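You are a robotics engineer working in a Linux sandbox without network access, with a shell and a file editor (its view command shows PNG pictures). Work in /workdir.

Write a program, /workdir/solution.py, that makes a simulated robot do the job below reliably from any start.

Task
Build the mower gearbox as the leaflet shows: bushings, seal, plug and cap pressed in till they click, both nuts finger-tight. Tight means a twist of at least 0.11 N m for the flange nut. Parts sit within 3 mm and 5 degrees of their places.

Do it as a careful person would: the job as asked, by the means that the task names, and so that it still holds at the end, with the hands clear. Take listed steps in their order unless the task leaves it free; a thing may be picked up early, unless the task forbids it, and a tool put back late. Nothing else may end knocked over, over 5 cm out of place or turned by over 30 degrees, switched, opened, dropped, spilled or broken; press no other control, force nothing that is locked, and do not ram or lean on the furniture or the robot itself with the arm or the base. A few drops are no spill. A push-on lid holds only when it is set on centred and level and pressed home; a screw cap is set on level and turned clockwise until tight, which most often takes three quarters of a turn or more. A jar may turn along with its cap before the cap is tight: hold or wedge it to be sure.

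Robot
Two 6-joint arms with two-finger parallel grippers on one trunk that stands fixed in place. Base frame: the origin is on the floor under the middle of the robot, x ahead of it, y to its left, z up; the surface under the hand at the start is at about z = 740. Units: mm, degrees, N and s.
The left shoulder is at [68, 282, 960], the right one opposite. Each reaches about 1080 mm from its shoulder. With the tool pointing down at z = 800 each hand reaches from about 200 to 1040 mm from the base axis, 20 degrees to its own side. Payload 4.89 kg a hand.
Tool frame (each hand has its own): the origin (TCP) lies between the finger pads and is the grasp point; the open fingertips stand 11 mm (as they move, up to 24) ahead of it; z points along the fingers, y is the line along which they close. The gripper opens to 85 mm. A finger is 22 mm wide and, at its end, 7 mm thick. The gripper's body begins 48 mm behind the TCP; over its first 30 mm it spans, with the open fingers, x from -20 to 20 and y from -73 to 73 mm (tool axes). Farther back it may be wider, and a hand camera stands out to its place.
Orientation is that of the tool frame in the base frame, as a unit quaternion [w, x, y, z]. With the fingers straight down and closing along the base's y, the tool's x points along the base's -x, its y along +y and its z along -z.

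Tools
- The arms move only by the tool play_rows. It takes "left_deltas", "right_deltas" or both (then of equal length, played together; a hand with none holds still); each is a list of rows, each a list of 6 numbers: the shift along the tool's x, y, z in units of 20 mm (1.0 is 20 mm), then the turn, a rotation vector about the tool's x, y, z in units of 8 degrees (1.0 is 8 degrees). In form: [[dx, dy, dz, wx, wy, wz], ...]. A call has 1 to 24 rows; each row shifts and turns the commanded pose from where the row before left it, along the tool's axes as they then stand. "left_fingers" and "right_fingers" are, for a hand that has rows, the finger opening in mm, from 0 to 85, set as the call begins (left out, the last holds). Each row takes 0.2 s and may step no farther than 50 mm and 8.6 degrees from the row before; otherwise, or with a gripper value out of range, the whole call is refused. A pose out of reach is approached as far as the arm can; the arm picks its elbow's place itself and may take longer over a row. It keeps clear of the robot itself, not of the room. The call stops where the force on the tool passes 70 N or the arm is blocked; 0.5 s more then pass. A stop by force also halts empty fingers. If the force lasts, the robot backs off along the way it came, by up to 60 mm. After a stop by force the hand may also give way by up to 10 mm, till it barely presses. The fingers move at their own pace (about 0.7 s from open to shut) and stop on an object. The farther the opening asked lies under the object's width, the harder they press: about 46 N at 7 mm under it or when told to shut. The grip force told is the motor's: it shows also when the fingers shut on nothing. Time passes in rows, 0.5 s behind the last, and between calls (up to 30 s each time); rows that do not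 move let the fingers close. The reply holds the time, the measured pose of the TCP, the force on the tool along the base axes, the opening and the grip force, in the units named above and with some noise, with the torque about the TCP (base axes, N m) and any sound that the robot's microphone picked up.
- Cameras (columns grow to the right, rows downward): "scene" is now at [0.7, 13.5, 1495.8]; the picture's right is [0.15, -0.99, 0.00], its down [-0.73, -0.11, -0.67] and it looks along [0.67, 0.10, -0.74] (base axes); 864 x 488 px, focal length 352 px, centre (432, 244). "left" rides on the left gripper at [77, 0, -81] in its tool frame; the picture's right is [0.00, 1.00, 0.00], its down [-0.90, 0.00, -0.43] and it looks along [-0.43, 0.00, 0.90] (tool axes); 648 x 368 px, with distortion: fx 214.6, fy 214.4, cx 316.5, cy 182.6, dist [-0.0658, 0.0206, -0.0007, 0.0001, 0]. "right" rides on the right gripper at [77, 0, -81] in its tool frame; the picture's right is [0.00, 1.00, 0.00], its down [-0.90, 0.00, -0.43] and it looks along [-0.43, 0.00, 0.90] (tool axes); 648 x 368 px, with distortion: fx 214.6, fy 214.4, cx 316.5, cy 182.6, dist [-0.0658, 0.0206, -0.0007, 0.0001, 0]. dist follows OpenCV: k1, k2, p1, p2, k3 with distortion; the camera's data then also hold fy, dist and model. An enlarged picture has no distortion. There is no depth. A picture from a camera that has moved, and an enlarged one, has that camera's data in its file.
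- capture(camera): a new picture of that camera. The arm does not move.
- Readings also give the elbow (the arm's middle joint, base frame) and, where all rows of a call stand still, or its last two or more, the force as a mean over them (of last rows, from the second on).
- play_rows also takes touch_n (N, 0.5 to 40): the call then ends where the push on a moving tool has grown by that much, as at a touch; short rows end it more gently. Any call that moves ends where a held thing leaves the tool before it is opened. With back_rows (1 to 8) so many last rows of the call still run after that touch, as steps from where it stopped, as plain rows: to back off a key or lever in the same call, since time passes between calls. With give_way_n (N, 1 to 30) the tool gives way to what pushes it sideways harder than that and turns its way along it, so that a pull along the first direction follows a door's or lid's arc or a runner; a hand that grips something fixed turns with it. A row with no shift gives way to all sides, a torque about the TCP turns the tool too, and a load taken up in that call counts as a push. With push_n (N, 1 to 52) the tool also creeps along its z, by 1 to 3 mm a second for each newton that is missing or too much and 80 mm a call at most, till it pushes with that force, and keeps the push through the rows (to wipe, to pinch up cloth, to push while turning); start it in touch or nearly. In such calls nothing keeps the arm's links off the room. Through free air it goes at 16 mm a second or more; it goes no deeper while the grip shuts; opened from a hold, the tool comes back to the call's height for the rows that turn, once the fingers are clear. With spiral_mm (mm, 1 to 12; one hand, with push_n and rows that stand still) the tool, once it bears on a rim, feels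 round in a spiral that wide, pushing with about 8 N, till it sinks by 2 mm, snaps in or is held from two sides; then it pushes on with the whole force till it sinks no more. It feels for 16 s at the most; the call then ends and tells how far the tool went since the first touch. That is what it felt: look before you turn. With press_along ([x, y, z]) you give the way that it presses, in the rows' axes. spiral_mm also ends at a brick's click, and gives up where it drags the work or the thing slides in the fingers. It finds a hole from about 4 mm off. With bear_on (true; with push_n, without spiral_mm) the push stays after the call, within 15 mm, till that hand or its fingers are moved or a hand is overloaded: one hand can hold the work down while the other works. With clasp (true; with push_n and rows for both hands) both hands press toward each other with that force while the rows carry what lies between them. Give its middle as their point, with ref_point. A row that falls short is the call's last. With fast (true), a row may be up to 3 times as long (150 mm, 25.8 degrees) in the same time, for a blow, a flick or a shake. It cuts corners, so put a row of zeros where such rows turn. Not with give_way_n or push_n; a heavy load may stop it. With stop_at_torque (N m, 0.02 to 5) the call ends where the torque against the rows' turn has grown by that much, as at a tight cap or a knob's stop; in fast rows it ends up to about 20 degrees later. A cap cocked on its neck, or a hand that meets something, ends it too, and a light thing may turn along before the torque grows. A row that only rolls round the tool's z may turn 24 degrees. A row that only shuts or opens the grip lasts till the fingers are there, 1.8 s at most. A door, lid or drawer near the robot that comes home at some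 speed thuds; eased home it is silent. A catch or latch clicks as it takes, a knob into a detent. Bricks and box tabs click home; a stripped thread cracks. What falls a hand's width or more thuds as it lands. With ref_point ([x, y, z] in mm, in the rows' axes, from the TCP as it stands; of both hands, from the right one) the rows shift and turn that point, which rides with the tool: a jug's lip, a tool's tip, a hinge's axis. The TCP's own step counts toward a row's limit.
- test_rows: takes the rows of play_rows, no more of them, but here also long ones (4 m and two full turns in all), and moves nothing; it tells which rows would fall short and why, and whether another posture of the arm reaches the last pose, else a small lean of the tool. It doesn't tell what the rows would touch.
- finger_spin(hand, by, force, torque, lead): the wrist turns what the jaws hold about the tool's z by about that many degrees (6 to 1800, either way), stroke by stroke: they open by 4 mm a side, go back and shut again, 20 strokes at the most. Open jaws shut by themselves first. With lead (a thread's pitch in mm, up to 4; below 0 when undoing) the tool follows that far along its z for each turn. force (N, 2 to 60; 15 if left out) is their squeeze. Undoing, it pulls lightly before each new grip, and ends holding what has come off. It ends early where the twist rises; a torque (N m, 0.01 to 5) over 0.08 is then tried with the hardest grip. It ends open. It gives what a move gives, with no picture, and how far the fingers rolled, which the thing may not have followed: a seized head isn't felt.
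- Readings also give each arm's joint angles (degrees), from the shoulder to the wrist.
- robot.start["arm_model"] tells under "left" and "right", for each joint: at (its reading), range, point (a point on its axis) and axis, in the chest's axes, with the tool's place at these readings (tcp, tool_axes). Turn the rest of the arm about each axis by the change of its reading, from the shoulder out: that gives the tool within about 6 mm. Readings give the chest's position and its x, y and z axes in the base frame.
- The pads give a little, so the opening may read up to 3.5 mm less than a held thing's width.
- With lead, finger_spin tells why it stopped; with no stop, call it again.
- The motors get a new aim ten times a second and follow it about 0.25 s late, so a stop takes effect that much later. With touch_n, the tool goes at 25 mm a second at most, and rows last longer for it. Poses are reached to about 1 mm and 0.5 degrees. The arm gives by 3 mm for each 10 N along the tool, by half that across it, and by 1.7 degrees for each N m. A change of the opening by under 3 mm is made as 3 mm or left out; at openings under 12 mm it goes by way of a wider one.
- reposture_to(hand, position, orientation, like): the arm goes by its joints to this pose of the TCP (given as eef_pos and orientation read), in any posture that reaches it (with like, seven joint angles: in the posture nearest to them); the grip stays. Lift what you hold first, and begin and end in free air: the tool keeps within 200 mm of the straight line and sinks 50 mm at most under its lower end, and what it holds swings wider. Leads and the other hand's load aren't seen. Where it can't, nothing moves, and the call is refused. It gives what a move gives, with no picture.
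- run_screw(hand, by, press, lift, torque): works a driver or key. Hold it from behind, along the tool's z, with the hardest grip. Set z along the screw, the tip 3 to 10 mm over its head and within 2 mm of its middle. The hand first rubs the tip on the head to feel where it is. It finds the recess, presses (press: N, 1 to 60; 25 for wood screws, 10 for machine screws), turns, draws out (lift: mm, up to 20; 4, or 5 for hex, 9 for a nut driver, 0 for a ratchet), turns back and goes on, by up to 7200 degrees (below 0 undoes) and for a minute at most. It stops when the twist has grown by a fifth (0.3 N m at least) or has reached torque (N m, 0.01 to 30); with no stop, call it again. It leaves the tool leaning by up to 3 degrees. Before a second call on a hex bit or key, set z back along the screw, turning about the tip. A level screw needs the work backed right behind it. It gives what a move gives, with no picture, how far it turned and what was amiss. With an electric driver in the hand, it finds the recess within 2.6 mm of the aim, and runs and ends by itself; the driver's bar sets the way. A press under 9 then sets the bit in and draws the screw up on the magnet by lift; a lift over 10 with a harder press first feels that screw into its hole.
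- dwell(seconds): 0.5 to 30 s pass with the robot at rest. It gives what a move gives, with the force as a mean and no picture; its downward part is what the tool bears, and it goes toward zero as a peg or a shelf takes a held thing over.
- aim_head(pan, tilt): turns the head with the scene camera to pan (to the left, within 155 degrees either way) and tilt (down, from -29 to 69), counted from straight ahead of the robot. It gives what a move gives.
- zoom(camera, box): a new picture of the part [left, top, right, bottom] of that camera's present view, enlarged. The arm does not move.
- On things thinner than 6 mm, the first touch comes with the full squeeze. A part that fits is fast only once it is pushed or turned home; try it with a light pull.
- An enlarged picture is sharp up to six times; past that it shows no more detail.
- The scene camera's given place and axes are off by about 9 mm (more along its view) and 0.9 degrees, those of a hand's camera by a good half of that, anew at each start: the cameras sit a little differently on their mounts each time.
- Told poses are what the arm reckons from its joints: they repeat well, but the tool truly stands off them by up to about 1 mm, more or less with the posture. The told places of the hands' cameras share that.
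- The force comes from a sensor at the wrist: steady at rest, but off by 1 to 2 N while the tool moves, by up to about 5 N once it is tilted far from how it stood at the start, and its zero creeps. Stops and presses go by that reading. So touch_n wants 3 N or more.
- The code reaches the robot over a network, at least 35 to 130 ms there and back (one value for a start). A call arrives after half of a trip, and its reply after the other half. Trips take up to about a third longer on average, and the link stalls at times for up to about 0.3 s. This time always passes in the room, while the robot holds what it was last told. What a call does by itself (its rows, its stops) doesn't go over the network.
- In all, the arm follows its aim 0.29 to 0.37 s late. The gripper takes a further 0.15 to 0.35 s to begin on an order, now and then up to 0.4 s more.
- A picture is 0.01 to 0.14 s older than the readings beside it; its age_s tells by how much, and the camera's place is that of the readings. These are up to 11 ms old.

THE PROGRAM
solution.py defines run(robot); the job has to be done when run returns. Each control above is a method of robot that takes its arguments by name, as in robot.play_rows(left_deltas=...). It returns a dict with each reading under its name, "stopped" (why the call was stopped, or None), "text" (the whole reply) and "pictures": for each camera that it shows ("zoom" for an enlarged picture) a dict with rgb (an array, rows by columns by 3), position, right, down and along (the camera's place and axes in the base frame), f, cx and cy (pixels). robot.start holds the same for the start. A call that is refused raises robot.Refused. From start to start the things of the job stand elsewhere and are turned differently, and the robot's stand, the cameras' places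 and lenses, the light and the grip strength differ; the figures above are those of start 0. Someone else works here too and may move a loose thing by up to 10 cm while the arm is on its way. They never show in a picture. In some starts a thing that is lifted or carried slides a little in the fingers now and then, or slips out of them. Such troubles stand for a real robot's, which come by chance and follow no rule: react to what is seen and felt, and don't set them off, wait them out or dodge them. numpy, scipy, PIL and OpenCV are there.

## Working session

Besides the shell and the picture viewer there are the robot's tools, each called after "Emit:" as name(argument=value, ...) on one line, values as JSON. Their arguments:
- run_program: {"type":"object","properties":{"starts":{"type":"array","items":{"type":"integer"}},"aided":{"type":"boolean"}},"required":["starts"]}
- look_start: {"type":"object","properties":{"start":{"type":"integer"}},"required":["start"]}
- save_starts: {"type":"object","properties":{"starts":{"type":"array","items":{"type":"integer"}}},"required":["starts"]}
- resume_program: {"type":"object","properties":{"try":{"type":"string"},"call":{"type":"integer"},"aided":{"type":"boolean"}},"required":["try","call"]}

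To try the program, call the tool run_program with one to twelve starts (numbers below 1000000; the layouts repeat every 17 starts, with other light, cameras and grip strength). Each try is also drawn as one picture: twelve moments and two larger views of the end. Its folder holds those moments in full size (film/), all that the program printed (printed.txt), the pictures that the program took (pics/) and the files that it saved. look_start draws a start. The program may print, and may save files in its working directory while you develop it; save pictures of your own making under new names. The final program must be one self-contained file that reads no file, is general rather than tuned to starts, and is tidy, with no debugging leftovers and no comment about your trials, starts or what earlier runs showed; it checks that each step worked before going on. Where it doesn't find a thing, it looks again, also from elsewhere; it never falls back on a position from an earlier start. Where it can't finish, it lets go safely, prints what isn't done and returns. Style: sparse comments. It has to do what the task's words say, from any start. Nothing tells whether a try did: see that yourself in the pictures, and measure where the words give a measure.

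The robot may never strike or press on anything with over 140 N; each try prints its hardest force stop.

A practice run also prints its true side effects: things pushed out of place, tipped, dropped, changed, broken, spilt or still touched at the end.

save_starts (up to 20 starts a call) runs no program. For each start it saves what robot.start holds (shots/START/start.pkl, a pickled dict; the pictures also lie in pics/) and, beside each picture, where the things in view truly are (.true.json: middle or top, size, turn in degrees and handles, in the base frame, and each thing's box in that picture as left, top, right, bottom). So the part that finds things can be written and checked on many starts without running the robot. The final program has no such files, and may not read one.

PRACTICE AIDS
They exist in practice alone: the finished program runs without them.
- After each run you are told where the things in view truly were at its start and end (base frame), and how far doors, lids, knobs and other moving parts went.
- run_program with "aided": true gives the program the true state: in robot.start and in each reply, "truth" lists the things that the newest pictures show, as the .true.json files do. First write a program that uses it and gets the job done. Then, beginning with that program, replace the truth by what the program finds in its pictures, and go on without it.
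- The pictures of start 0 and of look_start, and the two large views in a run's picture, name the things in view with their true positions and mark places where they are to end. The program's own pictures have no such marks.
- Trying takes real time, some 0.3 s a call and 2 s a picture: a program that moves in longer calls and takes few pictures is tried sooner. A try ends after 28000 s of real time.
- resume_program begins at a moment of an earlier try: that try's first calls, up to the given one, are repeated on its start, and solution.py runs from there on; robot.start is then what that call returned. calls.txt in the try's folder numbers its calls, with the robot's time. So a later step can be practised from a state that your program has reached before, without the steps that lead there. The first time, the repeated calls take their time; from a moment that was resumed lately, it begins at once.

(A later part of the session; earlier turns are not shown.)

```bash
cd /workdir/dev; sed -n 361,700p src/60_worker.py
```

```text
        self.take_stock(groups, low, high)

    def lost(self, thing):
        """Notes that a thing is not where it was thought to be."""
        self.doubt = thing
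        if thing.shape in KIT and thing in self.bench.loose:
            self.bench.loose.remove(thing)
        return Trouble(f"the {thing.shape.name} is not where it was")

    def inspect(self, hand, thing, yaw, fingers=None):
        """Measures a loose thing from above."""
        large = thing.shape not in KIT
        self.look_at(hand, apply(thing.T, (0, 0, min(thing.shape.height, 50))), yaw, 235, 0, 6 * large, fingers=fingers)
        view, others = hand.snap(thing.skin(), 14), self.things(thing)
        seen = Thing(thing.shape, level(thing.T, self.bench.foot(hand.camera.bench, thing.place)))
        if large:
            spot_casting(seen, view, 10, others)
            support = fit_ends(seen, view)
            better, T = spot_leaning(seen, view, others) if support < 0.85 else (0, None)
            if better > support + 0.07:
                support, seen.T = better, T
        else:
            support = spot(seen, view, 10, others)
            support -= 0.12 * max(off_colour(seen, [view]) - 1.5, 0)
        note("inspect", thing.shape.name, support, seen.place - thing.place, lean(seen.T))
        show("inspect", view, [seen], others)
        if support < (0.5 if thing.examined or large else 0.65):
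            raise self.lost(thing)
        thing.T = seen.T

    def measure_gearbox(self, hand):
        """Measures where the gearbox stands, once more if it has moved; it may turn along with a tight nut."""
        for _ in range(3):
            casting, view = self.casting(), hand.snap(self.case.skin(), 16)
            start, others = above(casting.T, hand.camera.bench - self.case.place[2]), self.things(casting, self.case)

            def fitted(angle, reach):
                thing = Thing(casting.shape, start @ turn(z=angle))
                return spot_casting(thing, view, reach, others), thing

            support, seen = fitted(0, 22)
            if support < 0.68 or norm(gap(start, seen.T)) > 5:
                support, seen = max((support, seen), *(fitted(a, 55) for a in range(-39, 40, 13)), key=lambda hit: hit[0])
            if not self.built:
                support = fit_ends(seen, view)
            note("case", support, gap(start, seen.T), seen.place)
            show("case", view, [seen], others)
            if support < 0.4:
                break
            self.shift_gearbox(above(seen.T, start[2, 3] - seen.place[2]))
            if support > 0.5 and norm(gap(start, seen.T)) < 5:
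                return
        raise self.lost(casting)


class Handler(Finder):
    """Takes things up and puts them down."""

    def __init__(self, robot):
        super().__init__(robot)
        self.chance, self.missed = np.random.default_rng(0), []

    def holder(self):
        return next((hand for hand in self.hands if hand.load), None)

    def grasps(self, thing, pitch, grip):
        """The ways to take a thing with room for the hand, the best first."""
        cloud, plans = self.cloud(thing.place, thing), []
        if thing.shape not in KIT:
            skin = thing.shape.skin
            jutting = (skin[:, 2] > grip.tip + 4) & (np.abs(skin[:, 0] - grip.x) > 20)
            cloud = np.vstack([cloud, apply(thing.T, skin[jutting])])
        yaws = heading(thing.T) + grip.phase + np.arange(0, 360, grip.every or 15)
        for hand, yaw, pitch in product(self.hands, yaws, {pitch, -pitch}):
            T = grasp_pose(thing, grip, yaw, pitch)
            if not (hand.reaches(T) and hand.reaches(above(T, 100), -12)) or apply(T, BACK)[:, 2].min() < BENCH + 15:
                continue
            for spare in (18, 9):
                opening = min(grip.width + spare, 85)
                room = clearance(T, opening, cloud)
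                if room > 3.5:
                    merit = min(room, 14) + spare / 3 - abs(hand.roll(T)) / 25 - hand.stretch(T) / 100 - self.parked(hand)
                    plans.append(Plan(merit - 2 * self.venture(hand, T, opening), thing, hand, grip, yaw, pitch, opening))
                    break
        return sorted(plans, key=lambda plan: -plan.merit)

    def take(self, plan):
        _, thing, hand, grip, yaw, pitch, opening = plan
        note("plan", thing.shape.name, hand.name, plan.merit, yaw, pitch, opening, thing.place)
        self.inspect(hand, thing, yaw, opening)
        askew = lean(thing.T) > 0.5
        self.seize(hand, thing, grasp_pose(thing, grip, yaw, pitch), grip, opening)
        hand.misses = 2 * askew

    def seize(self, hand, thing, goal, grip, opening):
        up, others = np.array([0, 0, 1]) if thing.shape in KIT else thing.T[:3, 2], self.things(thing)
        self.travel(hand, move(*up * (thing.skin()[:, 2].max() + 8 - hand.lowest(goal))) @ goal, opening)
        seen, view = Thing(thing.shape, thing.T), hand.snap(thing.skin(), 6)
        support = fit_level(seen, [view], STANDING, (2, 1.5, 1, 0.6, 0.4), others)
        note("second", support, gap(goal, move(*seen.middle - thing.middle) @ goal)[:3], view.sees(thing, others, 0.3))
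        show("second", view, [seen], others)
        if view.sees(thing, others, 0.3) and (support < min(0.35, usual(thing) / 2) or norm(seen.middle - thing.middle) > 3):
            raise self.lost(thing)
        if hand.lower(goal, 10, 0, 5) > 2.5:
            self.doubt = thing
            raise Trouble(f"something is in the way of the {thing.shape.name}")
        asked = max(grip.width - grip.squeeze, 0)
        hand.grip(asked)
        note("gripped", hand.opening, hand.read("grip_force"), hand.read("ft_force"), gap(goal, hand.pose))
        if not max(grip.width - 5, asked + 0.7) < hand.opening < grip.width + 2.5:
            hand.grip(opening)
            raise self.lost(thing)
        hand.load, hand.grasp, hand.width, hand.misses = thing, grip, hand.opening, 0
        hand.hold = inv(hand.pose) @ thing.T
        hand.hold[1, 3] -= apply(hand.hold, (grip.x, grip.y, grip.tip))[1]
        if grip.every:
            hand.hold = hand.hold @ turn(z=wrap(heading(hand.pose @ DOWN) - heading(thing.T) - grip.phase, grip.every))
        if thing in self.bench.loose:
            self.bench.loose.remove(thing)
        thing.T = hand.pose @ hand.hold
        self.learn_load(hand)

    def pinch(self, thing, loosely=False):
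        """Takes up a part that does not stand as it should, if there is room; best so that it can be stood up."""
        shape, own, plans = thing.shape, apply(thing.T, thing.shape.body()), []
        cloud = self.surroundings(thing)
        rated = [(firmness - way_costs(shape, inv(T) @ thing.T, grip.width)[1].min() + self.chance.normal(0, 0.3), T, grip)
                 for firmness, T, grip in pinches(thing, loosely) if apply(T, BACK)[:, 2].min() > own[:, 2].min() + 12]
        close = cloud[norm(cloud - thing.middle, axis=1) < shape.size + 35]
        for merit, T, grip in sorted(rated, key=lambda hit: -hit[0]):
            if plans and merit < max(plan[0] for plan in plans) or len(plans) > 120:
                break
            hands = (hand for hand in self.hands if hand.reaches(T) and hand.reaches(above(T, 110), -12))
            if clearance(T, grip.width + 7, close) < 1.5 or clearance(T, grip.width + 3, own[::3]) < 0.5:
                continue
            for hand, spare in product(hands, (16, 7)):
                opening = min(grip.width + spare, 85)
                room = min(hand.room(T, opening, cloud), clearance(above(T, 14), opening, own[::3]) + 1)
                if room > 1.5:
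                    awkward = abs(hand.roll(T)) / 120 + hand.stretch(T) / 700 + 0.3 * self.parked(hand)
                    awkward += max(-hand.side * apply(T, BACK)[:, 1].mean() - 250, 0) / 50
                    awkward += 2 * sum(norm(gap(P, T)[:3]) < 30 and P[:3, 2] @ T[:3, 2] > 0.95 for P in self.missed)
                    plans.append((merit - 5 / room - awkward - self.venture(hand, T, opening) + spare / 16, hand, T, grip, opening))
        if not plans:
            return False
        merit, hand, T, grip, opening = max(plans, key=lambda plan: plan[0])
        note("pinch", shape.name, hand.name, merit, lean(T @ DOWN), grip, opening, way_costs(shape, inv(T) @ thing.T, grip.width)[1].min())
        thing.T, T = (above(P, hand.camera.bench - BENCH) for P in (thing.T, T))
        self.missed.append(T)
        self.seize(hand, thing, T, grip, opening)
        self.missed.pop()
        return True

    def rake(self, thing):
        """Drags a part out of a corner with the shut fingertips on its top, if there is room for that."""
        hand, body, cloud = self.hand_for(thing.middle), apply(thing.T, thing.shape.body()), self.surroundings(thing)
        top = body[body[:, 2] > body[:, 2].max() - 1].mean(0)
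        close = cloud[norm(cloud - thing.middle, axis=1) < thing.shape.size + 55]
        walls = np.vstack([close[(close[:, 2] > body[:, 2].min() + 2) & (close[:, 2] < top[2] + 3)],
                           *(apply(self.case.T, ring(6, 0, x)[:, :3]) for x in BORES)])
        holds = [(T, grip.width + 7) for firmness, T, grip in pinches(thing) if lean(T @ DOWN) < 1 and firmness > 2]

        def overrun(shift):
            return inside(np.vstack([body, body + shift]), walls).max()

        def promise(shift):
            room = max(clearance(move(*shift) @ T, opening, close) for T, opening in holds[::len(holds) // 120 + 1])
            return min(room, 4) - norm(shift) / 40 - max(overrun(shift), 0) + self.chance.normal(0, 0.2)

        shifts = [turn(z=heading(self.case.T) + a)[:3, 0] * length for a in range(0, 360, 15) for length in (8, 16, 24, 40)]
        shifts = sorted((shift for shift in shifts if overrun(shift) < max(overrun(0), 0) + 1.5), key=promise)[:-13:-1]
        yaws = sorted(range(-165, 181, 15), key=lambda yaw: abs(wrap(yaw, 180)))
        for shift, yaw, ahead in product(shifts, yaws, (0, 2.5, 5)):
            start = tool(top + ahead * shift / norm(shift) + (0, 0, fingertip(0)), bearing(shift) + yaw)
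            if all(hand.reaches(T) and hand.room(T, 0, cloud) > 1.2 for T in (start, move(*shift) @ start)):
                note("rake", thing.shape.name, shift, yaw, ahead, promise(shift))
                self.travel(hand, above(start, 15), 0)
                hand.lower(start, 4)
                self.rig.play({hand: hand.rows([(move(*shift) @ hand.aim, 2)])}, push_n=5)
                hand.aim = hand.pose
                hand.go((above(hand.aim, 20), 10))
                thing.T = move(*0.7 * shift) @ thing.T
                if not self.examine(thing):
                    raise self.lost(thing)
                return True
        return False

    def sight_load(self, hand):
        """A picture of the load, and a frame where the fingers pinch it, in the load's own axes."""
        view = hand.snap(hand.load.skin(), 12)
        view.blockers.remove(hand.load)
        return view, inv(hand.hold) @ move(*apply(hand.hold, (hand.grasp.x, hand.grasp.y, hand.grasp.tip + 4)))

    def learn_load(self, hand):
        """Notes how the load looks while its place in the fingers is still known."""
        (view, frame), seen = self.sight_load(hand), Thing(hand.load.shape, hand.load.T)
        groups = [[seen.T @ frame @ move(y=y) @ inv(frame)] for y in (0, -0.9, 0.9)]
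        hand.clarity = fit_best(seen, view, groups, (1, 1, 1, 0.7, 0.2, 3), NEAR_SPANS, self.things(hand.load), frame)
        hand.seeming = inv(hand.pose) @ seen.T
        note("learn", seen.shape.name, hand.clarity, gap(hand.load.T @ frame, seen.T @ frame))
        show("learn", view, [seen])
        if hand.clarity < 0.42:
            hand.seeming = hand.hold
        elif seen.shape in KIT:
            hand.hold = hand.hold @ turn(z=heading(inv(hand.hold) @ hand.seeming))

    def measure_load(self, hand):
        """Sees whether the load has slid or tipped in the fingers since the last look."""
        shape, (view, frame) = hand.load.shape, self.sight_load(hand)
        before = hand.pose @ hand.seeming @ frame

        def slid(drops, tilts=(0,)):
            return [above(before, -drop) @ turn(y=a) @ inv(frame) for drop, a in product(drops, tilts)]

        seen, tipped = Thing(shape, None), Thing(shape, None)
        groups = [slid([0]), slid(np.arange(-8, 18, 0.8))]
        support = fit_best(seen, view, groups, (2, 0.3, 2, 0.1, 0.005, 2), NEAR_SPANS, frame=frame)
        groups = [[seen.T]] + [slid(np.arange(-2, 9, 1.5), s * np.arange(3, 25, 3)) for s in (1, -1)]
        better = fit_best(tipped, view, groups, (2, 0.3, 2, 0.1, 4, 2), NEAR_SPANS, frame=frame)
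        tilt = abs(gap(before, tipped.T @ frame)[4])
        note("load", shape.name, support, gap(before, seen.T @ frame), better - support, gap(before, tipped.T @ frame))
        if better > max(support + 0.02 + tilt / 100, 0.58) and tilt > 0.8 + 90 / max(shape.height, 2 * shape.radius):
            seen, support = tipped, better
        show("load", view, [seen])
        if support < 0.42:
            raise Trouble(f"the {shape.name} is not seen in the fingers")
        # The distance from the camera is uncertain; within that much a slide is taken to be straight down.
        change = gap(before, seen.T @ frame)
        ray, down = apply(inv(before), view.eye)[::2], -before[2, :3:2]
        along = np.linalg.solve(np.c_[ray / norm(ray), down], change[:3:2])[0]
        limit = 100 / (shape.radius + shape.height)
        x, z = change[:3:2] - ray / norm(ray) * np.clip(along, -limit, limit)
        spin = heading(inv(hand.seeming) @ inv(hand.pose) @ seen.T) * (shape in KIT)
        slide = frame @ move(x, 0, z) @ turn(y=change[4]) @ inv(frame) @ turn(z=spin)
        note("slide", x, z, change[4], spin)
        hand.hold, hand.seeming = hand.hold @ slide, hand.seeming @ slide
        hand.load.T = hand.pose @ hand.hold

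    def release(self, hand):
        thing, hand.load = hand.load, None
        hand.grip(hand.opening + 9)
        return thing

    def burden(self, places):
        """How awkward the loose parts would be to bring to the case if it stood at each of these places."""
        ears = apply(self.case.T, [(x, y, 0) for x, y in STUDS + DOWEL_HOLES]) - self.case.place
        able = np.array([hand.spans(places[:, None] + ears, 10).all(1) for hand in self.hands])
        total = 99.0 * ~able.any(0)
        for thing in self.bench.loose:
            costs = [[0 if hand.spans(thing.place) else 0.3 if hand.spans(thing.place, -100) else 1] for hand in self.hands]
            total += np.where(able, costs, 1).min(0)
        return total

    def places_for(self, thing):
        """Free places where the hands can get at the thing, the best first; for a small part a little by chance."""
        small, rated = thing.shape in KIT, []
        erect = Thing(thing.shape, move(*thing.middle) if small else level(thing.T, BENCH))
        for crowding, margin in enumerate((75, 45, 30, 18) if small else (45, 30, 18, 10)):
            places = self.bench.free_places(erect, self.things(thing), margin)
            costs = self.burden(places) if thing is self.case else sum(3 * ~hand.spans(places, 50) for hand in self.hands)
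            if small:
                costs = costs + np.maximum(places[:, 0] - 650, 0) / 120 + self.chance.uniform(0, 0.6, len(places))
            rated += zip(costs + crowding + norm(places[:, :2] - erect.place[:2], axis=1) / 400, places)
        return [place for cost, place in sorted(rated, key=lambda pair: pair[0])[:60] if cost < 99]

    def landing(self, hand, thing, hold, width, places):
        """Where and how this hand can put the thing down, if anywhere."""
        groups = [[turn(z=heading(thing.T))]]
        if thing.shape in KIT:
            groups = [[turn(z=a) @ T for a in range(0, 360, 30)] for T in ways_down(thing.shape, hold, width)]
        for group, place in product(groups, places):
            cloud = self.cloud(place, thing)
            poses = [move(*place[:2], hand.camera.bench) @ T @ inv(hold) for T in group]
            poses.sort(key=lambda T: abs(abs(hand.roll(T)) - 70) + norm(gap(hand.aim, T)[3:]) / 3)
            for T in self.chance.permutation(poses) if 45 < lean(group[0]) < 150 else poses:
                spare = lean(T @ DOWN) / 2
                if hand.reaches(T, spare) and hand.reaches(above(T, 110), -12) and hand.room(T, 85, cloud) > 4:
                    free = norm(apply(T @ hold, thing.shape.skin[::9])[:, None] - cloud[::5], axis=2).min(initial=99)
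                    if free > 6 and not self.venture(hand, T, 85):
                        return T @ hold
        return None

    def take_to_move(self, things):
        """Takes up one of these things in any way that lets it be stood at a handier place; tells whether it did."""
        places = {thing: self.places_for(thing) for thing in things}
        for pitch, thing in product(PITCHES, things):
            for grip in [GRIPS[thing.shape]] + [BY_THE_BOSS] * (thing.shape is COVER):
                for plan in self.grasps(thing, pitch, grip):
                    if self.landing(plan.hand, thing, planned_hold(plan), grip.width, places[thing]) is not None:
                        self.take(plan)
                        return True
        return any(thing.shape in KIT and self.pinch(thing) for thing in things)

    def beyond_grasp(self, thing):
        self.doubt = thing
        return Trouble(f"the {thing.shape.name} cannot be got at")

    def put_down(self, hand):
        thing = hand.load
        T = self.landing(hand, thing, hand.hold, hand.grasp.width, self.places_for(thing))
        if T is None:
            raise Trouble(f"there is no place for the {thing.shape.name}")
        note("put down", thing.shape.name, T[:3, 3], lean(T), lean(T @ inv(hand.hold) @ DOWN))
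        self.travel(hand, above(T @ inv(hand.hold), 30))
        with suppress(Trouble):
            self.measure_load(hand)
        goal = T @ inv(hand.hold)
        goal = above(goal, max(hand.camera.bench - hand.lowest(goal), 0))
        hand.go((above(goal, 22), 8), (above(goal, 8), 8))
        if hand.lower(goal, 5, 12) > 5:
            paint(self.bench.sure, apply(T, thing.shape.skin), 10, 0)
            raise Trouble(f"something is in the way of the {thing.shape.name}")
        self.release(hand).T = T
        if thing is not self.case:
            self.bench.loose.append(thing)
        hand.go((above(hand.aim, thing.skin()[:, 2].max() + 8 - hand.lowest(hand.aim)), 12))
        if hand.grasp not in (GRIPS[thing.shape], BY_THE_BOSS) and not self.examine(thing):
            raise self.lost(thing)
```

```bash
cd /workdir/dev; cat src/70_job.py
```

```text
# ---------------------------------------------------------------- the gearbox

# Where a part's foot ends up in the case. Then heights over that place: where it can first touch,
# under which it is surely in, and where teeth or flats that do not match would stop it.
Seat = namedtuple("Seat", "shape x y z entry inside mesh", defaults=(None,))
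LEAFLET = [
    *(Seat(BUSHING, x, 0, 4.3, 7.7, 5.3) for x in BORES),
    Seat(INPUT, BORES[0], 0, 3.5, 12.5, 2.5),
    Seat(IDLER, BORES[1], 0, 3.5, 12.5, 2.5),
    Seat(CLUSTER, BORES[1], 0, 16, 42.5, 2.5, 10.7),
    Seat(OUTPUT, BORES[2], 0, 3.5, 19.5, 2.5, 19.5),
    *(Seat(DOWEL, x, y, 13, 11, 2.5) for x, y in DOWEL_HOLES),
    Seat(COVER, 0, 0, 24, 47, 2.5),
    *(Seat(NUT, x, y, 57, 14, 9.3) for x, y in STUDS),
    Seat(PLUG, BORES[1], 0, 61, 8, 5),
    Seat(SEAL, BORES[2], 0, 69, 22.2, 16),
    Seat(PULLEY, BORES[0], 0, 69, 25.8, 2.5, 13.5),
    Seat(CAP, BORES[0], 0, 84.5, 10.3, 6),
]
PRESSED = (BUSHING, PLUG, SEAL, CAP)
SLID_IN = (INPUT, IDLER, CLUSTER, OUTPUT, DOWEL)
MATES = {CLUSTER: INPUT, OUTPUT: CLUSTER, PULLEY: INPUT}
TWIST, LEAD, THREAD = 0.17, 1.25, 7.4
ATTEMPTS = 16
SETBACKS = (Trouble, ValueError, TypeError, LookupError, ArithmeticError, StopIteration, cv2.error)


class Builder(Handler):
    def __init__(self, robot):
        super().__init__(robot)
        self.done, self.undone = [], 0

    def open_seats(self):
        return [seat for seat in LEAFLET if seat not in self.done]

    def seat_pose(self, seat, yaw=0.0):
        return self.case.T @ move(seat.x, seat.y, seat.z) @ turn(z=yaw)

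    def mate(self, seat):
        return next((other for other in self.built if other.shape is MATES.get(seat.shape)), None)

    def phase(self, seat):
        """A turn in the case that lets a part go on, and after how many degrees the next one comes."""
        if seat.shape not in MATES:
            return 0, 360 if seat.shape is COVER else 15
        mate = heading(inv(self.case.T) @ self.built[self.mate(seat)].T)
        return (mate, 60) if seat.shape is PULLEY else ((180 - wrap(mate, 30) * 12) / 26, 360 / 26)

    def seatings(self, hand, seat, hold):
        """The turns in the case with which this hand can fit the part, the best first."""
        cloud, found = self.cloud(self.case.place), []
        first, every = self.phase(seat)
        for yaw in first + np.arange(0, 359, every):
            T = self.seat_pose(seat, yaw) @ inv(hold)
            if hand.reaches(T) and hand.reaches(above(T, CRUISE - seat.z), -10):
                room = clearance(above(T, 3), min(GRIPS[seat.shape].width + 9, 85), cloud)
                across = abs(wrap(heading(T @ DOWN) - heading(self.case.T), 180))
                found.append((min(room, 8) - across / 30 - abs(hand.roll(T)) / 60, room, yaw))
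        return [yaw for _, room, yaw in sorted(found, reverse=True) if room > 0.5]

    def bring_case(self):
        """Moves the case to where the hands can work on it, if it stands too awkwardly or not level."""
        if not self.holder():
            hand = self.hand_for(self.case.place)
            self.inspect(hand, self.case, heading(self.case.T) + wrap(-heading(self.case.T), 180))
            places = np.array([self.case.place, *self.places_for(self.case)[:1]])
            burden = self.burden(places)
            note("burden", burden, places)
            if burden[0] < burden[-1] + 2.5 and lean(self.case.T) < 0.5:
                return
            if not self.take_to_move([self.case]):
                raise self.beyond_grasp(self.case)
        self.put_down(self.holder())

    def take_out(self):
        """Undoes the last step if its part was only slid in; tells whether it did."""
        seat = self.done[-1]
        if seat.shape not in SLID_IN or self.undone > 8:
            return False
        self.check(seat)
        thing, grip = self.built[seat], GRIPS[seat.shape]._replace(tip=GRIPS[seat.shape].tip + 2)
        for plan in self.grasps(thing, 0, grip)[:1]:
            self.done.pop()
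            self.undone += 1
            self.seize(plan.hand, thing, grasp_pose(thing, grip, plan.yaw), grip, plan.opening)
            del self.built[seat]
            return True
        return False

    def clear_round(self, thing):
        """Takes up something that may keep the fingers from a part; tells whether it did."""
        near = [other for other in self.things(thing) if other.shape in KIT
                and norm(other.skin() - thing.middle, axis=1).min() < thing.shape.size + 35]
        loose = [other for other in near if other in self.bench.loose and self.bench.stands(other)]
        fitted = [other for other in near if other not in self.bench.loose and other.shape in SLID_IN]
        return self.take_to_move(loose) or bool(fitted) and self.take_out()

    def set_right(self, thing):
        """Stands a part up on the bench, in several goes if need be."""
        for _ in range(8):
            if self.bench.stands(thing):
                return
            untried = sum(norm(T[:3, 3] - thing.middle) < 40 for T in self.missed) < 3
            if self.pinch(thing) or self.clear_round(thing) or untried and self.pinch(thing, True):
                self.put_down(self.holder())
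            elif not self.rake(thing):
                break
        if not self.bench.stands(thing):
            self.lost(thing)
            raise Trouble(f"the {thing.shape.name} cannot be stood up")

    def fetch(self, seat):
        """Takes up a part for the seat, if possible so that the same hand can fit it."""
        if seat.shape in self.missing():
            self.look_again(True)
        things = [thing for thing in self.bench.loose if thing.shape is seat.shape]
        if not things:
            raise Trouble(f"the {seat.shape.name} was not found")
        for thing in [thing for thing in self.bench.loose if thing.shape in KIT]:
            if thing in things or overlap(thing, self.case):
                self.set_right(thing)
        if seat != self.open_seats()[0]:
            raise Trouble("earlier steps have been undone")
        things.sort(key=lambda thing: norm(thing.place - self.case.place))
        for pitch, thing in product(PITCHES, things):
            for plan in self.grasps(thing, pitch, GRIPS[seat.shape]):
                if self.seatings(plan.hand, seat, planned_hold(plan)):
                    self.take(plan)
                    return
        if not (self.take_to_move(things) or self.clear_round(things[0])):
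            raise self.beyond_grasp(things[0])

    def supply(self, seat):
        """A hand that holds a part so that it can fit it; a part that is held badly is put down and taken anew."""
        for _ in range(3):
            if not self.holder():
                self.fetch(seat)
            hand = self.holder()
            if hand.grasp is GRIPS[seat.shape] and hand.misses < 2 and self.seatings(hand, seat, hand.hold):
                return hand
            self.put_down(hand)
        raise Trouble(f"the {seat.shape.name} cannot be brought to its place")

    def hover(self, hand, T):
        """A pose at the height of this one from which the camera sees the gearbox past the load."""
        eye, middle, poses = (T @ hand.mount)[:3, 3], apply(self.case.T, (0, 0, 24)), []
        sideways = sorted((135, -135), key=lambda y: hand.stretch(T @ move(y=-y)))
        for slant, aside in product((12, 18, 5), sideways if hand.load.shape is COVER else [0]):
            ray = (T @ turn(y=-slant))[:3, 2]
            seen = eye + ray * (middle[2] - eye[2]) / ray[2] + aside * T[:3, 1]
            poses.append(move(*(middle - seen)[:2]) @ T)
        return next((P for P in poses if hand.reaches(P, -10) and self.leeway(hand, [T, P]) > 10), T)

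    def work_in(self, hand, seat, goal):
        """Lowers the load into its seat, feeling for the hole and the teeth; returns the height that is left."""
        left, twists = hand.lower(goal, 6 if seat.shape in (NUT, SEAL) else 8), [0.5, -0.25, 0.5]
        while left > seat.inside:
            if seat.mesh and abs(left - seat.mesh) < 3.5:
                if not twists:
                    break
                goal = goal @ hand.hold @ turn(z=twists.pop(0) * self.phase(seat)[1]) @ inv(hand.hold)
                hand.go((above(hand.aim, 5), 5), (above(goal, left + 5), 5))
                left = hand.lower(goal, 8)
                continue
            before = left
            for options in (dict(count=5), dict(spiral_mm=3)):
                if left > max(before - 1.5, seat.inside):
                    hand.press(12, **options)
                    left = hand.pose[2, 3] - goal[2, 3]
                    note("spiral" if "spiral_mm" in options else "push", left, gap(goal, hand.pose))
            goal = move(*hand.pose[:2, 3] - goal[:2, 3]) @ goal
            if left > before - 1.5:
                break
        return left

    def insert(self, hand, seat):
        yaw = self.seatings(hand, seat, hand.hold)[0]

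        def seated(height=0.0):
            return above(self.seat_pose(seat, yaw) @ inv(hand.hold), height)

        self.travel(hand, self.hover(hand, seated(CRUISE - seat.z)))
        hand.misses += 1
        self.measure_load(hand)
        self.measure_gearbox(hand)
        if not any(abs(wrap(other - yaw)) < 1 for other in self.seatings(hand, seat, hand.hold)):
            raise Trouble(f"the {seat.shape.name} cannot be fitted as it is held")
        self.travel(hand, seated(seat.entry + 18))
        self.measure_load(hand)
        hand.go((seated(seat.entry + 14), 6), (seated(seat.entry + 4), 6))
        if hand.read("ft_force")[2] > 10:
            self.doubt = self.casting()
            raise Trouble(f"something is in the way of the {seat.shape.name}")
        left = self.work_in(hand, seat, seated())
        if not -4.5 < left <= seat.inside:
            raise Trouble(f"the {seat.shape.name} did not go in")
        self.shift_gearbox(move(*(hand.load.place - self.seat_pose(seat)[:3, 3])[:2]) @ self.casting().T)
        thing = self.built[seat] = self.release(hand)
        thing.T = above(self.seat_pose(seat, heading(inv(self.case.T) @ thing.T)), THREAD * (seat.shape is NUT))

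    def upright(self, hand, thing, height, opening, yaws):
        """The fingers straight down on a fitted part's axis, turned as little as room allows."""
        cloud, point = self.cloud(thing.place, thing), apply(thing.T, (0, 0, height + fingertip(opening)))
        poses = [tool(point, yaw) for yaw in sorted(yaws, key=lambda yaw: abs(wrap(yaw - heading(hand.aim @ DOWN))))]
        poses = [T for T in poses if hand.reaches(T, -8)]
        if not poses:
            raise Trouble(f"the {thing.shape.name} is out of reach")
        return max(poses, key=lambda T: min(clearance(T, opening, cloud), 1))

    def press_home(self, seat):
        """Presses with the fingertips, for the seal astride its shaft, till the part clicks."""
        thing, opening = self.built[seat], 12.5 * (seat.shape is SEAL)
        hand = self.hand_for(thing.place)
        top = self.upright(hand, thing, seat.shape.height, opening, heading(hand.aim @ DOWN) + np.arange(0, 360, 15))
        self.travel(hand, above(top, seat.inside + 4))
        hand.grip(opening)
        if hand.opening > opening + 6:
            raise Trouble(f"the {seat.shape.name} stands too high")
        hand.lower(top, 4)
        for force, count in ((50, 12), (52, 20)):
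            hand.press(force, count)
            left = hand.pose[2, 3] - top[2, 3]
            note("press", seat.shape.name, left, self.rig.clicked)
            if self.rig.clicked:
                break
        if self.rig.play({hand: hand.rows([(above(top, 8), 10), None])}, 2 * opening):
            hand.aim = hand.pose
        hand.settle()
        if self.rig.clicked:
            return
        if seat.shape is SEAL and left < 1.5:
            thing.T = above(thing.T, BENCH - self.case.place[2] + SEAL.height) @ DOWN
            self.bench.loose.append(self.built.pop(seat))
            raise Trouble("the oil seal is upside down")
        raise Trouble(f"the {seat.shape.name} did not click")

    def tighten(self, seat):
        """Runs the nut down, the fingers following it, till the wrist feels the twist."""
        nut, grip, stopped = self.built[seat], GRIPS[NUT], None
        hand = self.hand_for(nut.place)
        pose = self.upright(hand, nut, grip.tip + 0.5, grip.width, heading(nut.T) + np.arange(0, 360, 60))
        self.travel(hand, pose, grip.width + 9)
        over, bottom = pose[2, 3] - nut.place[2], self.seat_pose(seat)[2, 3]
        for _ in range(11):
            nut.T = above(nut.T, -min(LEAD * 300 / 360, nut.place[2] - bottom))
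            reply = self.rig.call("finger_spin", hand=hand.name, by=300, force=20, torque=TWIST, lead=LEAD)
            stopped = reply["stopped"]
            hand.aim = hand.pose
            note("spin", nut.place[2] - bottom, nut.place[2] + over - hand.pose[2, 3], [k for k in reply if k[:4] not in ("left", "righ")])
            if stopped:
                break
            if abs(nut.place[2] + over - hand.aim[2, 3]) > 1:
                hand.go(above(hand.aim, nut.place[2] + over - hand.aim[2, 3]))
        hand.grip(grip.width + 9)
        if "torque asked" not in (stopped or "") or nut.place[2] > bottom + 2.5:
            raise Trouble("the nut did not come tight")
        nut.T = self.seat_pose(seat)

    def check(self, seat):
        """Sees that a part is in its place and how it is turned there."""
        thing = self.built[seat]
        hand = self.hand_for(thing.place)
        for aside in (0, 80):
            self.look_at(hand, apply(thing.T, (0, 0, seat.shape.height)), heading(hand.aim @ DOWN) + aside, 180, 0, 18)
            self.measure_gearbox(hand)
            seen, view, others = Thing(seat.shape, thing.T), hand.snap(thing.skin(), 6), self.things(thing)
            fit(seen, [view], (0.6, 0.6, 1, 0.1, 0.1, 3), (2, 1.5, 1), others)
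            support = fit_best(seen, view, phases(seen), (0.6, 0.6, 1, 0.1, 0.1, 3), (1, 0.7, 0.5, 0.3), others)
            note("verify", seat.shape.name, support, gap(thing.T, seen.T))
            show("verify", view, [seen], others)
            if support > 0.42 and norm(seen.place - thing.place) < 3:
                thing.T = thing.T @ turn(z=heading(inv(thing.T) @ seen.T))
                return
        if seat not in self.done:
            del self.built[seat]
            self.bench.loose += [thing] * (seat.shape is COVER)
            raise self.lost(thing)

    def install(self):
        """Does the next step of the leaflet."""
        seat = self.open_seats()[0]
        if seat in self.built:
            self.check(seat)
        else:
            if self.mate(seat) and not self.holder():
                self.check(self.mate(seat))
            hand = self.supply(seat)
            self.rig.clicked = False
            self.insert(hand, seat)
        if seat.shape in PRESSED:
            self.press_home(seat)
        elif seat.shape is NUT:
            self.tighten(seat)
        else:
            self.check(seat)
        self.done.append(seat)

    def recover(self, looks):
        """Takes up the state that a failed step has left; returns how often it has looked round by now."""
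        for hand in self.hands:
            hand.aim = hand.pose
            if not hand.load and not self.parked(hand):
                hand.grip(hand.opening + 6)
        hand = self.holder()
        if hand and not self.still_held(hand):
            thing, hand.load = hand.load, None
            note("dropped", thing.shape.name, thing.place)
            seat = (self.open_seats() or LEAFLET)[0]
            if thing.shape is seat.shape and lean(thing.T) < 5 and norm((thing.T - self.seat_pose(seat))[:2, 3]) < 6:
                self.built[seat], thing.T = thing, self.seat_pose(seat, heading(inv(self.case.T) @ thing.T))
            else:
                thing.T = level(thing.T, hand.camera.bench)
                self.bench.loose += [thing] * (thing.shape is COVER)
                self.doubt = thing
        if self.doubt is None:
            return looks
        self.look_again(looks % 2 == 1)
        return looks + 1

    def still_held(self, hand):
        if hand.opening < hand.width - 4:
            return False
        try:
            self.measure_load(hand)
        except Trouble:
            return hand.opening > hand.width - 1
        return True

    def persist(self, step):
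        """Repeats a step till it has worked."""
        looks = 0
        for attempt in range(ATTEMPTS):
            try:
                if attempt:
                    looks = self.recover(looks)
                return step()
            except SETBACKS as trouble:
                note("TROUBLE", trouble, "" if isinstance(trouble, Trouble) else "CRASH " + traceback.format_exc())
                if attempt == ATTEMPTS - 1:
                    raise

    def withdraw(self):
        """Puts down what is still held, if need be on whatever is under it, and takes the hands away."""
        hand = self.holder()
        if hand:
            with suppress(Trouble):
                self.put_down(hand)
            if hand.load:
                hand.lower(above(hand.pose, BENCH - hand.lowest(hand.pose)), 5, 0, 5)
                self.release(hand)
        for hand in self.hands:
            self.park(hand)


def run(robot):
    builder = Builder(robot)
    try:
        builder.persist(builder.explore)
        builder.persist(builder.bring_case)
        while builder.open_seats():
            builder.persist(builder.install)
        print("The gearbox is built.")
    except SETBACKS as trouble:
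        print(f"Stopped: {trouble}. Not done:", ", ".join(seat.shape.name for seat in builder.open_seats()))
    try:
        builder.persist(builder.withdraw)
    except SETBACKS as trouble:
        print(f"The hands are not clear: {trouble}.")
```

```bash
cd /workdir/dev; cat S.py; echo ------; cat /tmp/r13.py; echo ------; cat devhooks.py; echo -----; cat tail_run.py; echo ----; cat /tmp/r8.py; echo ----; cat /tmp/r9.py; ls /workdir/runs/028_start105 | head -30; df -h /workdir
```

```text
import sys,pickle,glob,json,time; sys.path.insert(0,'/workdir/dev')
from build import source
open('/tmp/_sol.py','w').write(source())
exec(compile(source(),'/tmp/_sol.py','exec'))
np.set_printoptions(suppress=True,precision=2,linewidth=200)
def draw(view,things,others=(),sc=1,col=(0,255,0),im=None):
    if im is None: im=cv2.resize(view.rgb[...,::-1],None,fx=sc,fy=sc,interpolation=cv2.INTER_CUBIC).copy()
    for t in things:
        for q in view.trace(t,others)[1]: cv2.circle(im,tuple((((q+.5)*sc-.5)*16).astype(int).tolist()),12,col,-1,cv2.LINE_AA,4)
    return im
def sheet(ims,cols,path='/tmp/a.png',w=None):
    w=w or ims[0].shape[1]; h=int(ims[0].shape[0]*w/ims[0].shape[1]); ims=[cv2.resize(i,(w,h),interpolation=cv2.INTER_AREA) for i in ims]
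    while len(ims)%cols: ims.append(ims[0]*0)
    cv2.imwrite(path,np.vstack([np.hstack(ims[k:k+cols]) for k in range(0,len(ims),cols)]))
def label(im,t): cv2.putText(im,t,(4,18),0,.55,(0,0,0),3); cv2.putText(im,t,(4,18),0,.55,(0,255,255),1); return im
NAMES={'gear case':CASE,'gear cover':COVER,'bronze bushing':BUSHING,'input shaft':INPUT,'idler shaft':IDLER,'cluster gear':CLUSTER,'output gear':OUTPUT,'dowel pin':DOWEL,'flange nut':NUT,'vent plug':PLUG,'oil seal':SEAL,'drive pulley':PULLEY,'push cap':CAP}
def truth(start):
    out=[]
    for f in glob.glob(f'/workdir/shots/{start%17}/pics/*.true.json'):
        for t in json.load(open(f))['things']:
            if not any(o['name']==t['name'] and o['centre']==t['centre'] for o in out): out.append(t)
    return out
def view_of(r,fix,w=85): return View(r,fix,[Thing(Shape('g',[],boxes=gripper_boxes(w)[3:]),r['tcp'])])
def load_survey(d):
    o=pickle.load(open(d+'/survey.pkl','rb')); fix={h:Camera() for h in ('left','right')}; V={}; info={}
    for h in fix:
        n,T,raws=o[h+'_cal']; sh={'case':CASE,'cover':COVER}[n]; vs=[view_of(r,fix[h]) for r in raws]; th=Thing(sh,T)
        q=calibrate(th,vs)
        info[h]=(th,q,vs); V[h]=[view_of(r,fix[h]) for r in o['tiles'][h]]
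    return o,fix,V,info
class _U(pickle.Unpickler):
    def persistent_load(s,k): return None if k=='robot' else globals()[k]
    def find_class(s,m,n): return globals()[n] if n in globals() and not m.startswith(('numpy','builtins')) else super().find_class(m,n)
def load_state(p): return _U(open(p,'rb')).load()[1]
def note(*a): print("   ",*["%.2f"%x if isinstance(x,(float,np.floating)) else x for x in a])
def bench_map(job,sc=3):
    B=job.bench; im=np.dstack([B.wood*90+B.sure*25,B.wood*90+B.sure*25,B.wood*90+B.covered*40]).astype('u1')
    for p in B.strangers: ij=np.int32((p[:2]-LOW)/CELL+.5); im[ij[0],ij[1]]=(0,(p[2]>830)*160,min(120+p[2]-740,255))
    im=cv2.resize(im,None,fx=sc,fy=sc,interpolation=cv2.INTER_NEAREST)
    for t in job.things(): ij=np.clip(np.int32((t.skin()[:,:2]-LOW)/CELL*sc+.5),0,np.array(im.shape[:2])-1); im[ij[:,0],ij[:,1]]=(0,255,0)
    return np.ascontiguousarray(im[::-1,::-1])
def pic(f):
    j=json.load(open(f+'.json')); j['rgb']=cv2.imread(f+'.png')[...,::-1].copy(); return j
MOUNT=move(77,0,-81); MOUNT[:3,:3]=np.c_[[0,1,0],[-0.9011,0,-0.4336],[-0.4336,0,0.9011]]
def view_file(f,cam,w=85):
    p=pic(f); return View(p,cam,[Thing(Shape('g',[],boxes=gripper_boxes(w)[3:]),told_pose(p)@inv(MOUNT))])
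def zooms(d): return [f[:-4] for f in sorted(glob.glob(d+'/pics/*_zoom.png'))]
def scan_views(d):
    z=zooms(d)[:16 if int(d.split('/')[-1][:3])<22 else 20]; cams=[Camera(),Camera()]
    return [[view_file(f,cams[k]) for f in z[k::2]] for k in (0,1)]
def show(*a): pass
def load_view(f):
    d=_U(open(f,'rb')).load(); T=d['told']; K=d['K']
    p=dict(rgb=cv2.imdecode(d['png'],1)[...,::-1].copy(),position=T[:3,3],right=T[:3,0],down=T[:3,1],along=T[:3,2],f=K[0,0],cx=K[0,2],cy=K[1,2])
    return View(p,d['camera'],d['blockers']),d['things'],d['others']
_load_state=load_state
def load_state(p):
    job=_load_state(p)
    for h in job.hands: h.barred=getattr(h,'barred',[])
    return job
------
exec(open('/workdir/dev/S.py').read())
import os
def note(*a): pass
looks=pickle.load(open('/tmp/looks.pkl','rb')); SH={s.name:s for s in KIT}
def zoomfiles(d):
    ns=[int(l.split()[0]) for l in open(d+'/calls.txt') if 'zoom' in l and l[0].isdigit()]
    return dict(zip(ns,sorted(zooms(d),key=lambda f:int(f.split('/')[-1].split('_')[0]))))
def setup(look):
    d,state,zs,(name,pos)=look; job=load_state(f'{d}/state_{state}.pkl'); Z=zoomfiles(d); B=job.bench; sh=SH[name]
    views=[view_file(Z[n],job.hands[h].camera,30) for n,h in zs]
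    same=[t for t in B.loose if t.shape is sh]
    L=open(d+'/log.txt').read().split('=== state '+state+' ')[1]
    import re
    m=re.search(r'plan '+name+r' .*\[(.*?)\]',L.split('=== state')[0]); 
    p=np.array(m[1].split(),float) if m else pos
    if same: B.loose.remove(min(same,key=lambda t:norm(t.place[:2]-p[:2])))
    return job,views,sh,pos
def variant(kind):
    def marks(self,views):
        total, seen = np.zeros((2, *self.wood.shape), "f4")
        for view in views:
            s=view.K[0, 0] / (view.eye[2] - BENCH); G=lambda a,mm: cv2.GaussianBlur(a,(0,0),mm*s)
            if kind=='old': e=G(norm(edge_field(view.image,0.07),axis=2)*view.heeded,4)
            elif kind[0]=='b': e=G(norm(edge_field(view.image-cv2.GaussianBlur(view.image,(0,0),float(kind[1])),float(kind[3:])),axis=2)*view.heeded,4)
            elif kind[0]=='c':
                f=edge_field(view.image,0.07)*view.heeded[...,None]; e=G(norm(f,axis=2),4); e=e-float(kind[3:])*norm(G(f,float(kind[1])),axis=2)
            uv = view.project(self.cells + (0, 0, 8))
            total += view.shows(uv) * sample(np.float32(e), uv)[..., 0]; seen += view.shows(uv)
        return total / np.maximum(seen, 1), seen > 0
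    return marks
def peaks(heat,n=14):
    heat=heat.copy(); out=[]
    for _ in range(n):
        c=np.unravel_index(heat.argmax(),heat.shape); out.append((float(heat[c]),LOW+CELL*np.array(c))); cv2.circle(heat,tuple(map(int,c[::-1])),5,0,-1)
    return out
if __name__=='__main__':
    part=int(sys.argv[1]); kinds=sys.argv[2:]
    for k,look in enumerate(looks):
        if k%2!=part or (k and look[0]==looks[k-1][0] and look[1]==looks[k-1][1] and norm(look[3][1]-looks[k-1][3][1])<5 and len(look[2])==len(looks[k-1][2])): continue
        try: job,views,sh,pos=setup(look)
        except Exception as e: print(k,'skip',repr(e)); continue
        B=job.bench; d=look[0]; j0=load_state(d+'/state_-1.pkl'); z=sorted(zooms(d),key=lambda f:int(f.split('/')[-1].split('_')[0]))
        first=j0.bench.unexplained([view_file(f,j0.hands[i%2].camera) for i,f in enumerate(z[:20])],j0.things()); un=B.unexplained(views,job.things()); row=[]
        for kind in kinds:
            M=variant(kind); m,seen=M(B,first); cl=0.8*cv2.dilate(np.float32(np.where(seen,m,0.5)),np.ones((5,5)))
            for t in j0.things():
                if t.shape in (CASE,COVER): paint(cl,t.skin(),16,0)
            cl[j0.bench.clutter==1]=1
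            P=peaks(M(B,un)[0]-cl); near=[norm(p-pos[:2])<sh.size+10 for h,p in P]
            t=max([h for (h,p),n in zip(P,near) if n],default=0); fa=[h for (h,p),n in zip(P,near) if not n]
            row.append('%.2f/%.2f r%-2d'%(t,fa[0],sum(h>t for h in fa)))
        print('%2d %s %-2s %-12s %2d'%(k,d[-12:],look[1],sh.name,len(views)),' | '.join(row),flush=True)
------

import pickle, time, os, traceback
np.set_printoptions(suppress=True, precision=2, linewidth=250)
LOG = open('log.txt', 'w', buffering=1)
def note(*a):
    LOG.write('      ' + ' '.join('%.2f' % x if isinstance(x, (float, np.floating)) else str(x) for x in a) + '\n')
class Spy:
    def __init__(s, robot, n=0): s.r, s.n, s.start, s.Refused, s.t0 = robot, n, robot.start, robot.Refused, time.time(); s.truth = robot.start.get('truth')
    def __getattr__(s, name):
        def f(**k):
            s.n += 1; r = getattr(s.r, name)(**k); s.truth = r.get('truth', s.truth)
            if name not in ('zoom', 'capture'):
                o = ' '.join(f"{a}={len(b) if a.endswith('deltas') else round(b, 1) if isinstance(b, float) else b}" for a, b in k.items()).replace('_deltas', '')
                hs = [h for h in ('left', 'right') if h + '_deltas' in k or k.get('hand') == h]
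                st = ' '.join(f"{r[h + '_eef_pos']} F{r[h + '_ft_force']} w{r[h + '_gripper_width']}" for h in hs)
                extra = [l for l in r['text'].split('\n') if not l.startswith(('time', 'left_', 'right_', 'left joints', 'right joints', 'chest', 'head pan'))]
                LOG.write(f"#{s.n} t={r.get('time')} r={time.time()-s.t0:.0f} {name.replace('play_rows', '')} {o} {st} {' | '.join(extra).replace('the force on the tool changed by as much as was asked; the commanded pose now lies on the row' + chr(39) + 's line, as far along as the tool got', 'TOUCH')}\n")
            return r
        return f
class P(pickle.Pickler):
    def persistent_id(s, o):
        if isinstance(o, Spy): return 'robot'
        if isinstance(o, (type, Shape, Grip)):
            for k, v in globals().items():
                if v is o: return k
class U(pickle.Unpickler):
    def persistent_load(s, k): return s.robot if k == 'robot' else globals()[k]
def save(job, tag):
    n = job.rig.robot.n
    P(open(f'state_{tag}.pkl', 'wb')).dump((n, job)); LOG.write(f'=== state {tag} at call {n}\n')
def load(spy, path):
    u = U(open(path, 'rb')); u.robot = spy; spy.n, job = u.load(); return job
def show(tag, view, things, others=()):
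    """dev: overlay picture and everything needed to refit offline"""
    os.makedirs('v', exist_ok=True); n = len(os.listdir('v')) // 2
    im = np.ascontiguousarray(view.rgb[..., ::-1]).copy(); raw = cv2.imencode('.png', im)[1]
    for t in things:
        for q in view.trace(t, others)[1]: cv2.circle(im, tuple((q * 16).astype(int).tolist()), 10, (0, 255, 0), -1, cv2.LINE_AA, 4)
    cv2.imwrite(f'v/{n:03d}_{tag}.jpg', im)
    P(open(f'v/{n:03d}_{tag}.pkl', 'wb')).dump(dict(png=raw, told=view.told, K=view.K, camera=view.camera, blockers=view.blockers, things=list(things), others=list(others)))
    note('view', n, tag)

CENTRES = [(576,249),(770,197),(855,-20),(608,101),(688,-42),(695,50),(425,143),(637,73),(865,212),(700,-37),(914,2),(527,94),(694,74),(534,37),(825,48),(584,-87),(656,57)]
def layout(robot):
    t = robot.start.get('truth') or []; t = t['things'] if isinstance(t, dict) else t
    for x in t:
        if x['name'] == 'gear case': return int(norm(np.subtract(CENTRES, x['centre'][:2]), axis=1).argmin())
-----
RESUME, LAST = None, 99
_Builder = Builder
def run(robot):
    import resource
    spy = Spy(robot); first = -1
    if RESUME: job = load(spy, RESUME[0]); first = RESUME[1]
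    else: job = Builder(spy); job.persist(job.explore)
    try:
        if first < 0: save(job, -1); job.persist(job.bring_case)
        while job.open_seats():
            k = len(job.done)
            save(job, f'{k}u{job.undone}' if job.undone else k); note('mem', resource.getrusage(0).ru_maxrss // 1024, 'cpu', time.process_time())
            if k == LAST: return
            job.persist(job.install)
        print('The gearbox is built.')
    except SETBACKS as t: print('Stopped', len(job.done), t)
    except Exception: print(traceback.format_exc()); note(traceback.format_exc()); return
    try: job.persist(job.withdraw)
    except Trouble as t: print('not clear', t)
    print('troubles:', [l.strip()[8:70] for l in open('log.txt') if 'TROUBLE' in l][:10])
----
exec(open('/tmp/r2.py').read().split("if __name__")[0])
for s,view in ((79,116),(82,109)):
    job,t=at('026',s,10,view)
    print('==',s,'in case',apply(inv(job.case.T),t.middle),'axis',(inv(job.case.T)@t.T)[:3,2],'case hd %.0f'%heading(job.case.T))
    T=t.T.copy(); tr(job.pinch,t); t.T=T; tr(job.pinch,t,True); t.T=T
    if job.missed:
        P=job.missed[-1]; print('tool in case',(inv(job.case.T)@P)[:3].round(2)); q=apply(inv(P)@t.T,t.shape.body()); print('share',((abs(q[:,0])<11)&(q[:,2]<24)).mean(), q.min(0),q.max(0))
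    t0=time.time(); V=job.vantages(job.hands[0],t.middle,ledges(t.middle,NUT,job.things(t)),job.things(t)); print([apply(inv(job.case.T),(P@job.hands[0].mount)[:3,3]) for P in V],time.time()-t0)
----
exec(open('/tmp/r2.py').read().split("if __name__")[0])
d='/workdir/runs/026_start85'; o=load_state(f'{d}/state_13.pkl'); job=Builder(R(85))
job.case,job.built,job.done,job.bench=o.case,o.built,o.done,o.bench
for h,g in zip(job.hands,o.hands): h.camera=g.camera
job.travel=stop
t=next(x for x in job.bench.loose if x.shape is SEAL); seat=LEAFLET[13]
for where in ('boss','bench'):
    t.T=above(job.seat_pose(seat) if where=='boss' else move(636,-36,job.case.place[2]),BENCH-job.case.place[2]+SEAL.height)@DOWN; T=t.T.copy(); job.missed=[]
    for k in range(3):
        print(where,t.place,lean(t.T),job.bench.stands(t)); job.missed=[]; T=t.T.copy()
        tr(job.pinch,t)
        if not job.missed: break
        P=job.missed[-1]; hold=inv(P)@t.T; W=ways_down(SEAL,hold,24); print([round(lean(w)) for w in W[:6]], [round(lean(w@inv(hold)@DOWN)) for w in W[:6]])
        if lean(W[0])<45: break
        t.T=move(600,-50,BENCH)@resting(SEAL,90)
t.T=above(job.seat_pose(seat),BENCH-job.case.place[2]+SEAL.height)@DOWN
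print(ledges(t.middle,SEAL,job.things(t)), hidden(t.middle,[0],np.array([500,200,1000.]),job.things(t)))
calls.txt
film
film.png
log.txt
pics
printed.txt
solution.py
state_-1.pkl
state_0.pkl
state_1.pkl
state_2.pkl
v
Filesystem      Size  Used Avail Use% Mounted on
/dev/vda        252G   18G   64G  23% /
```

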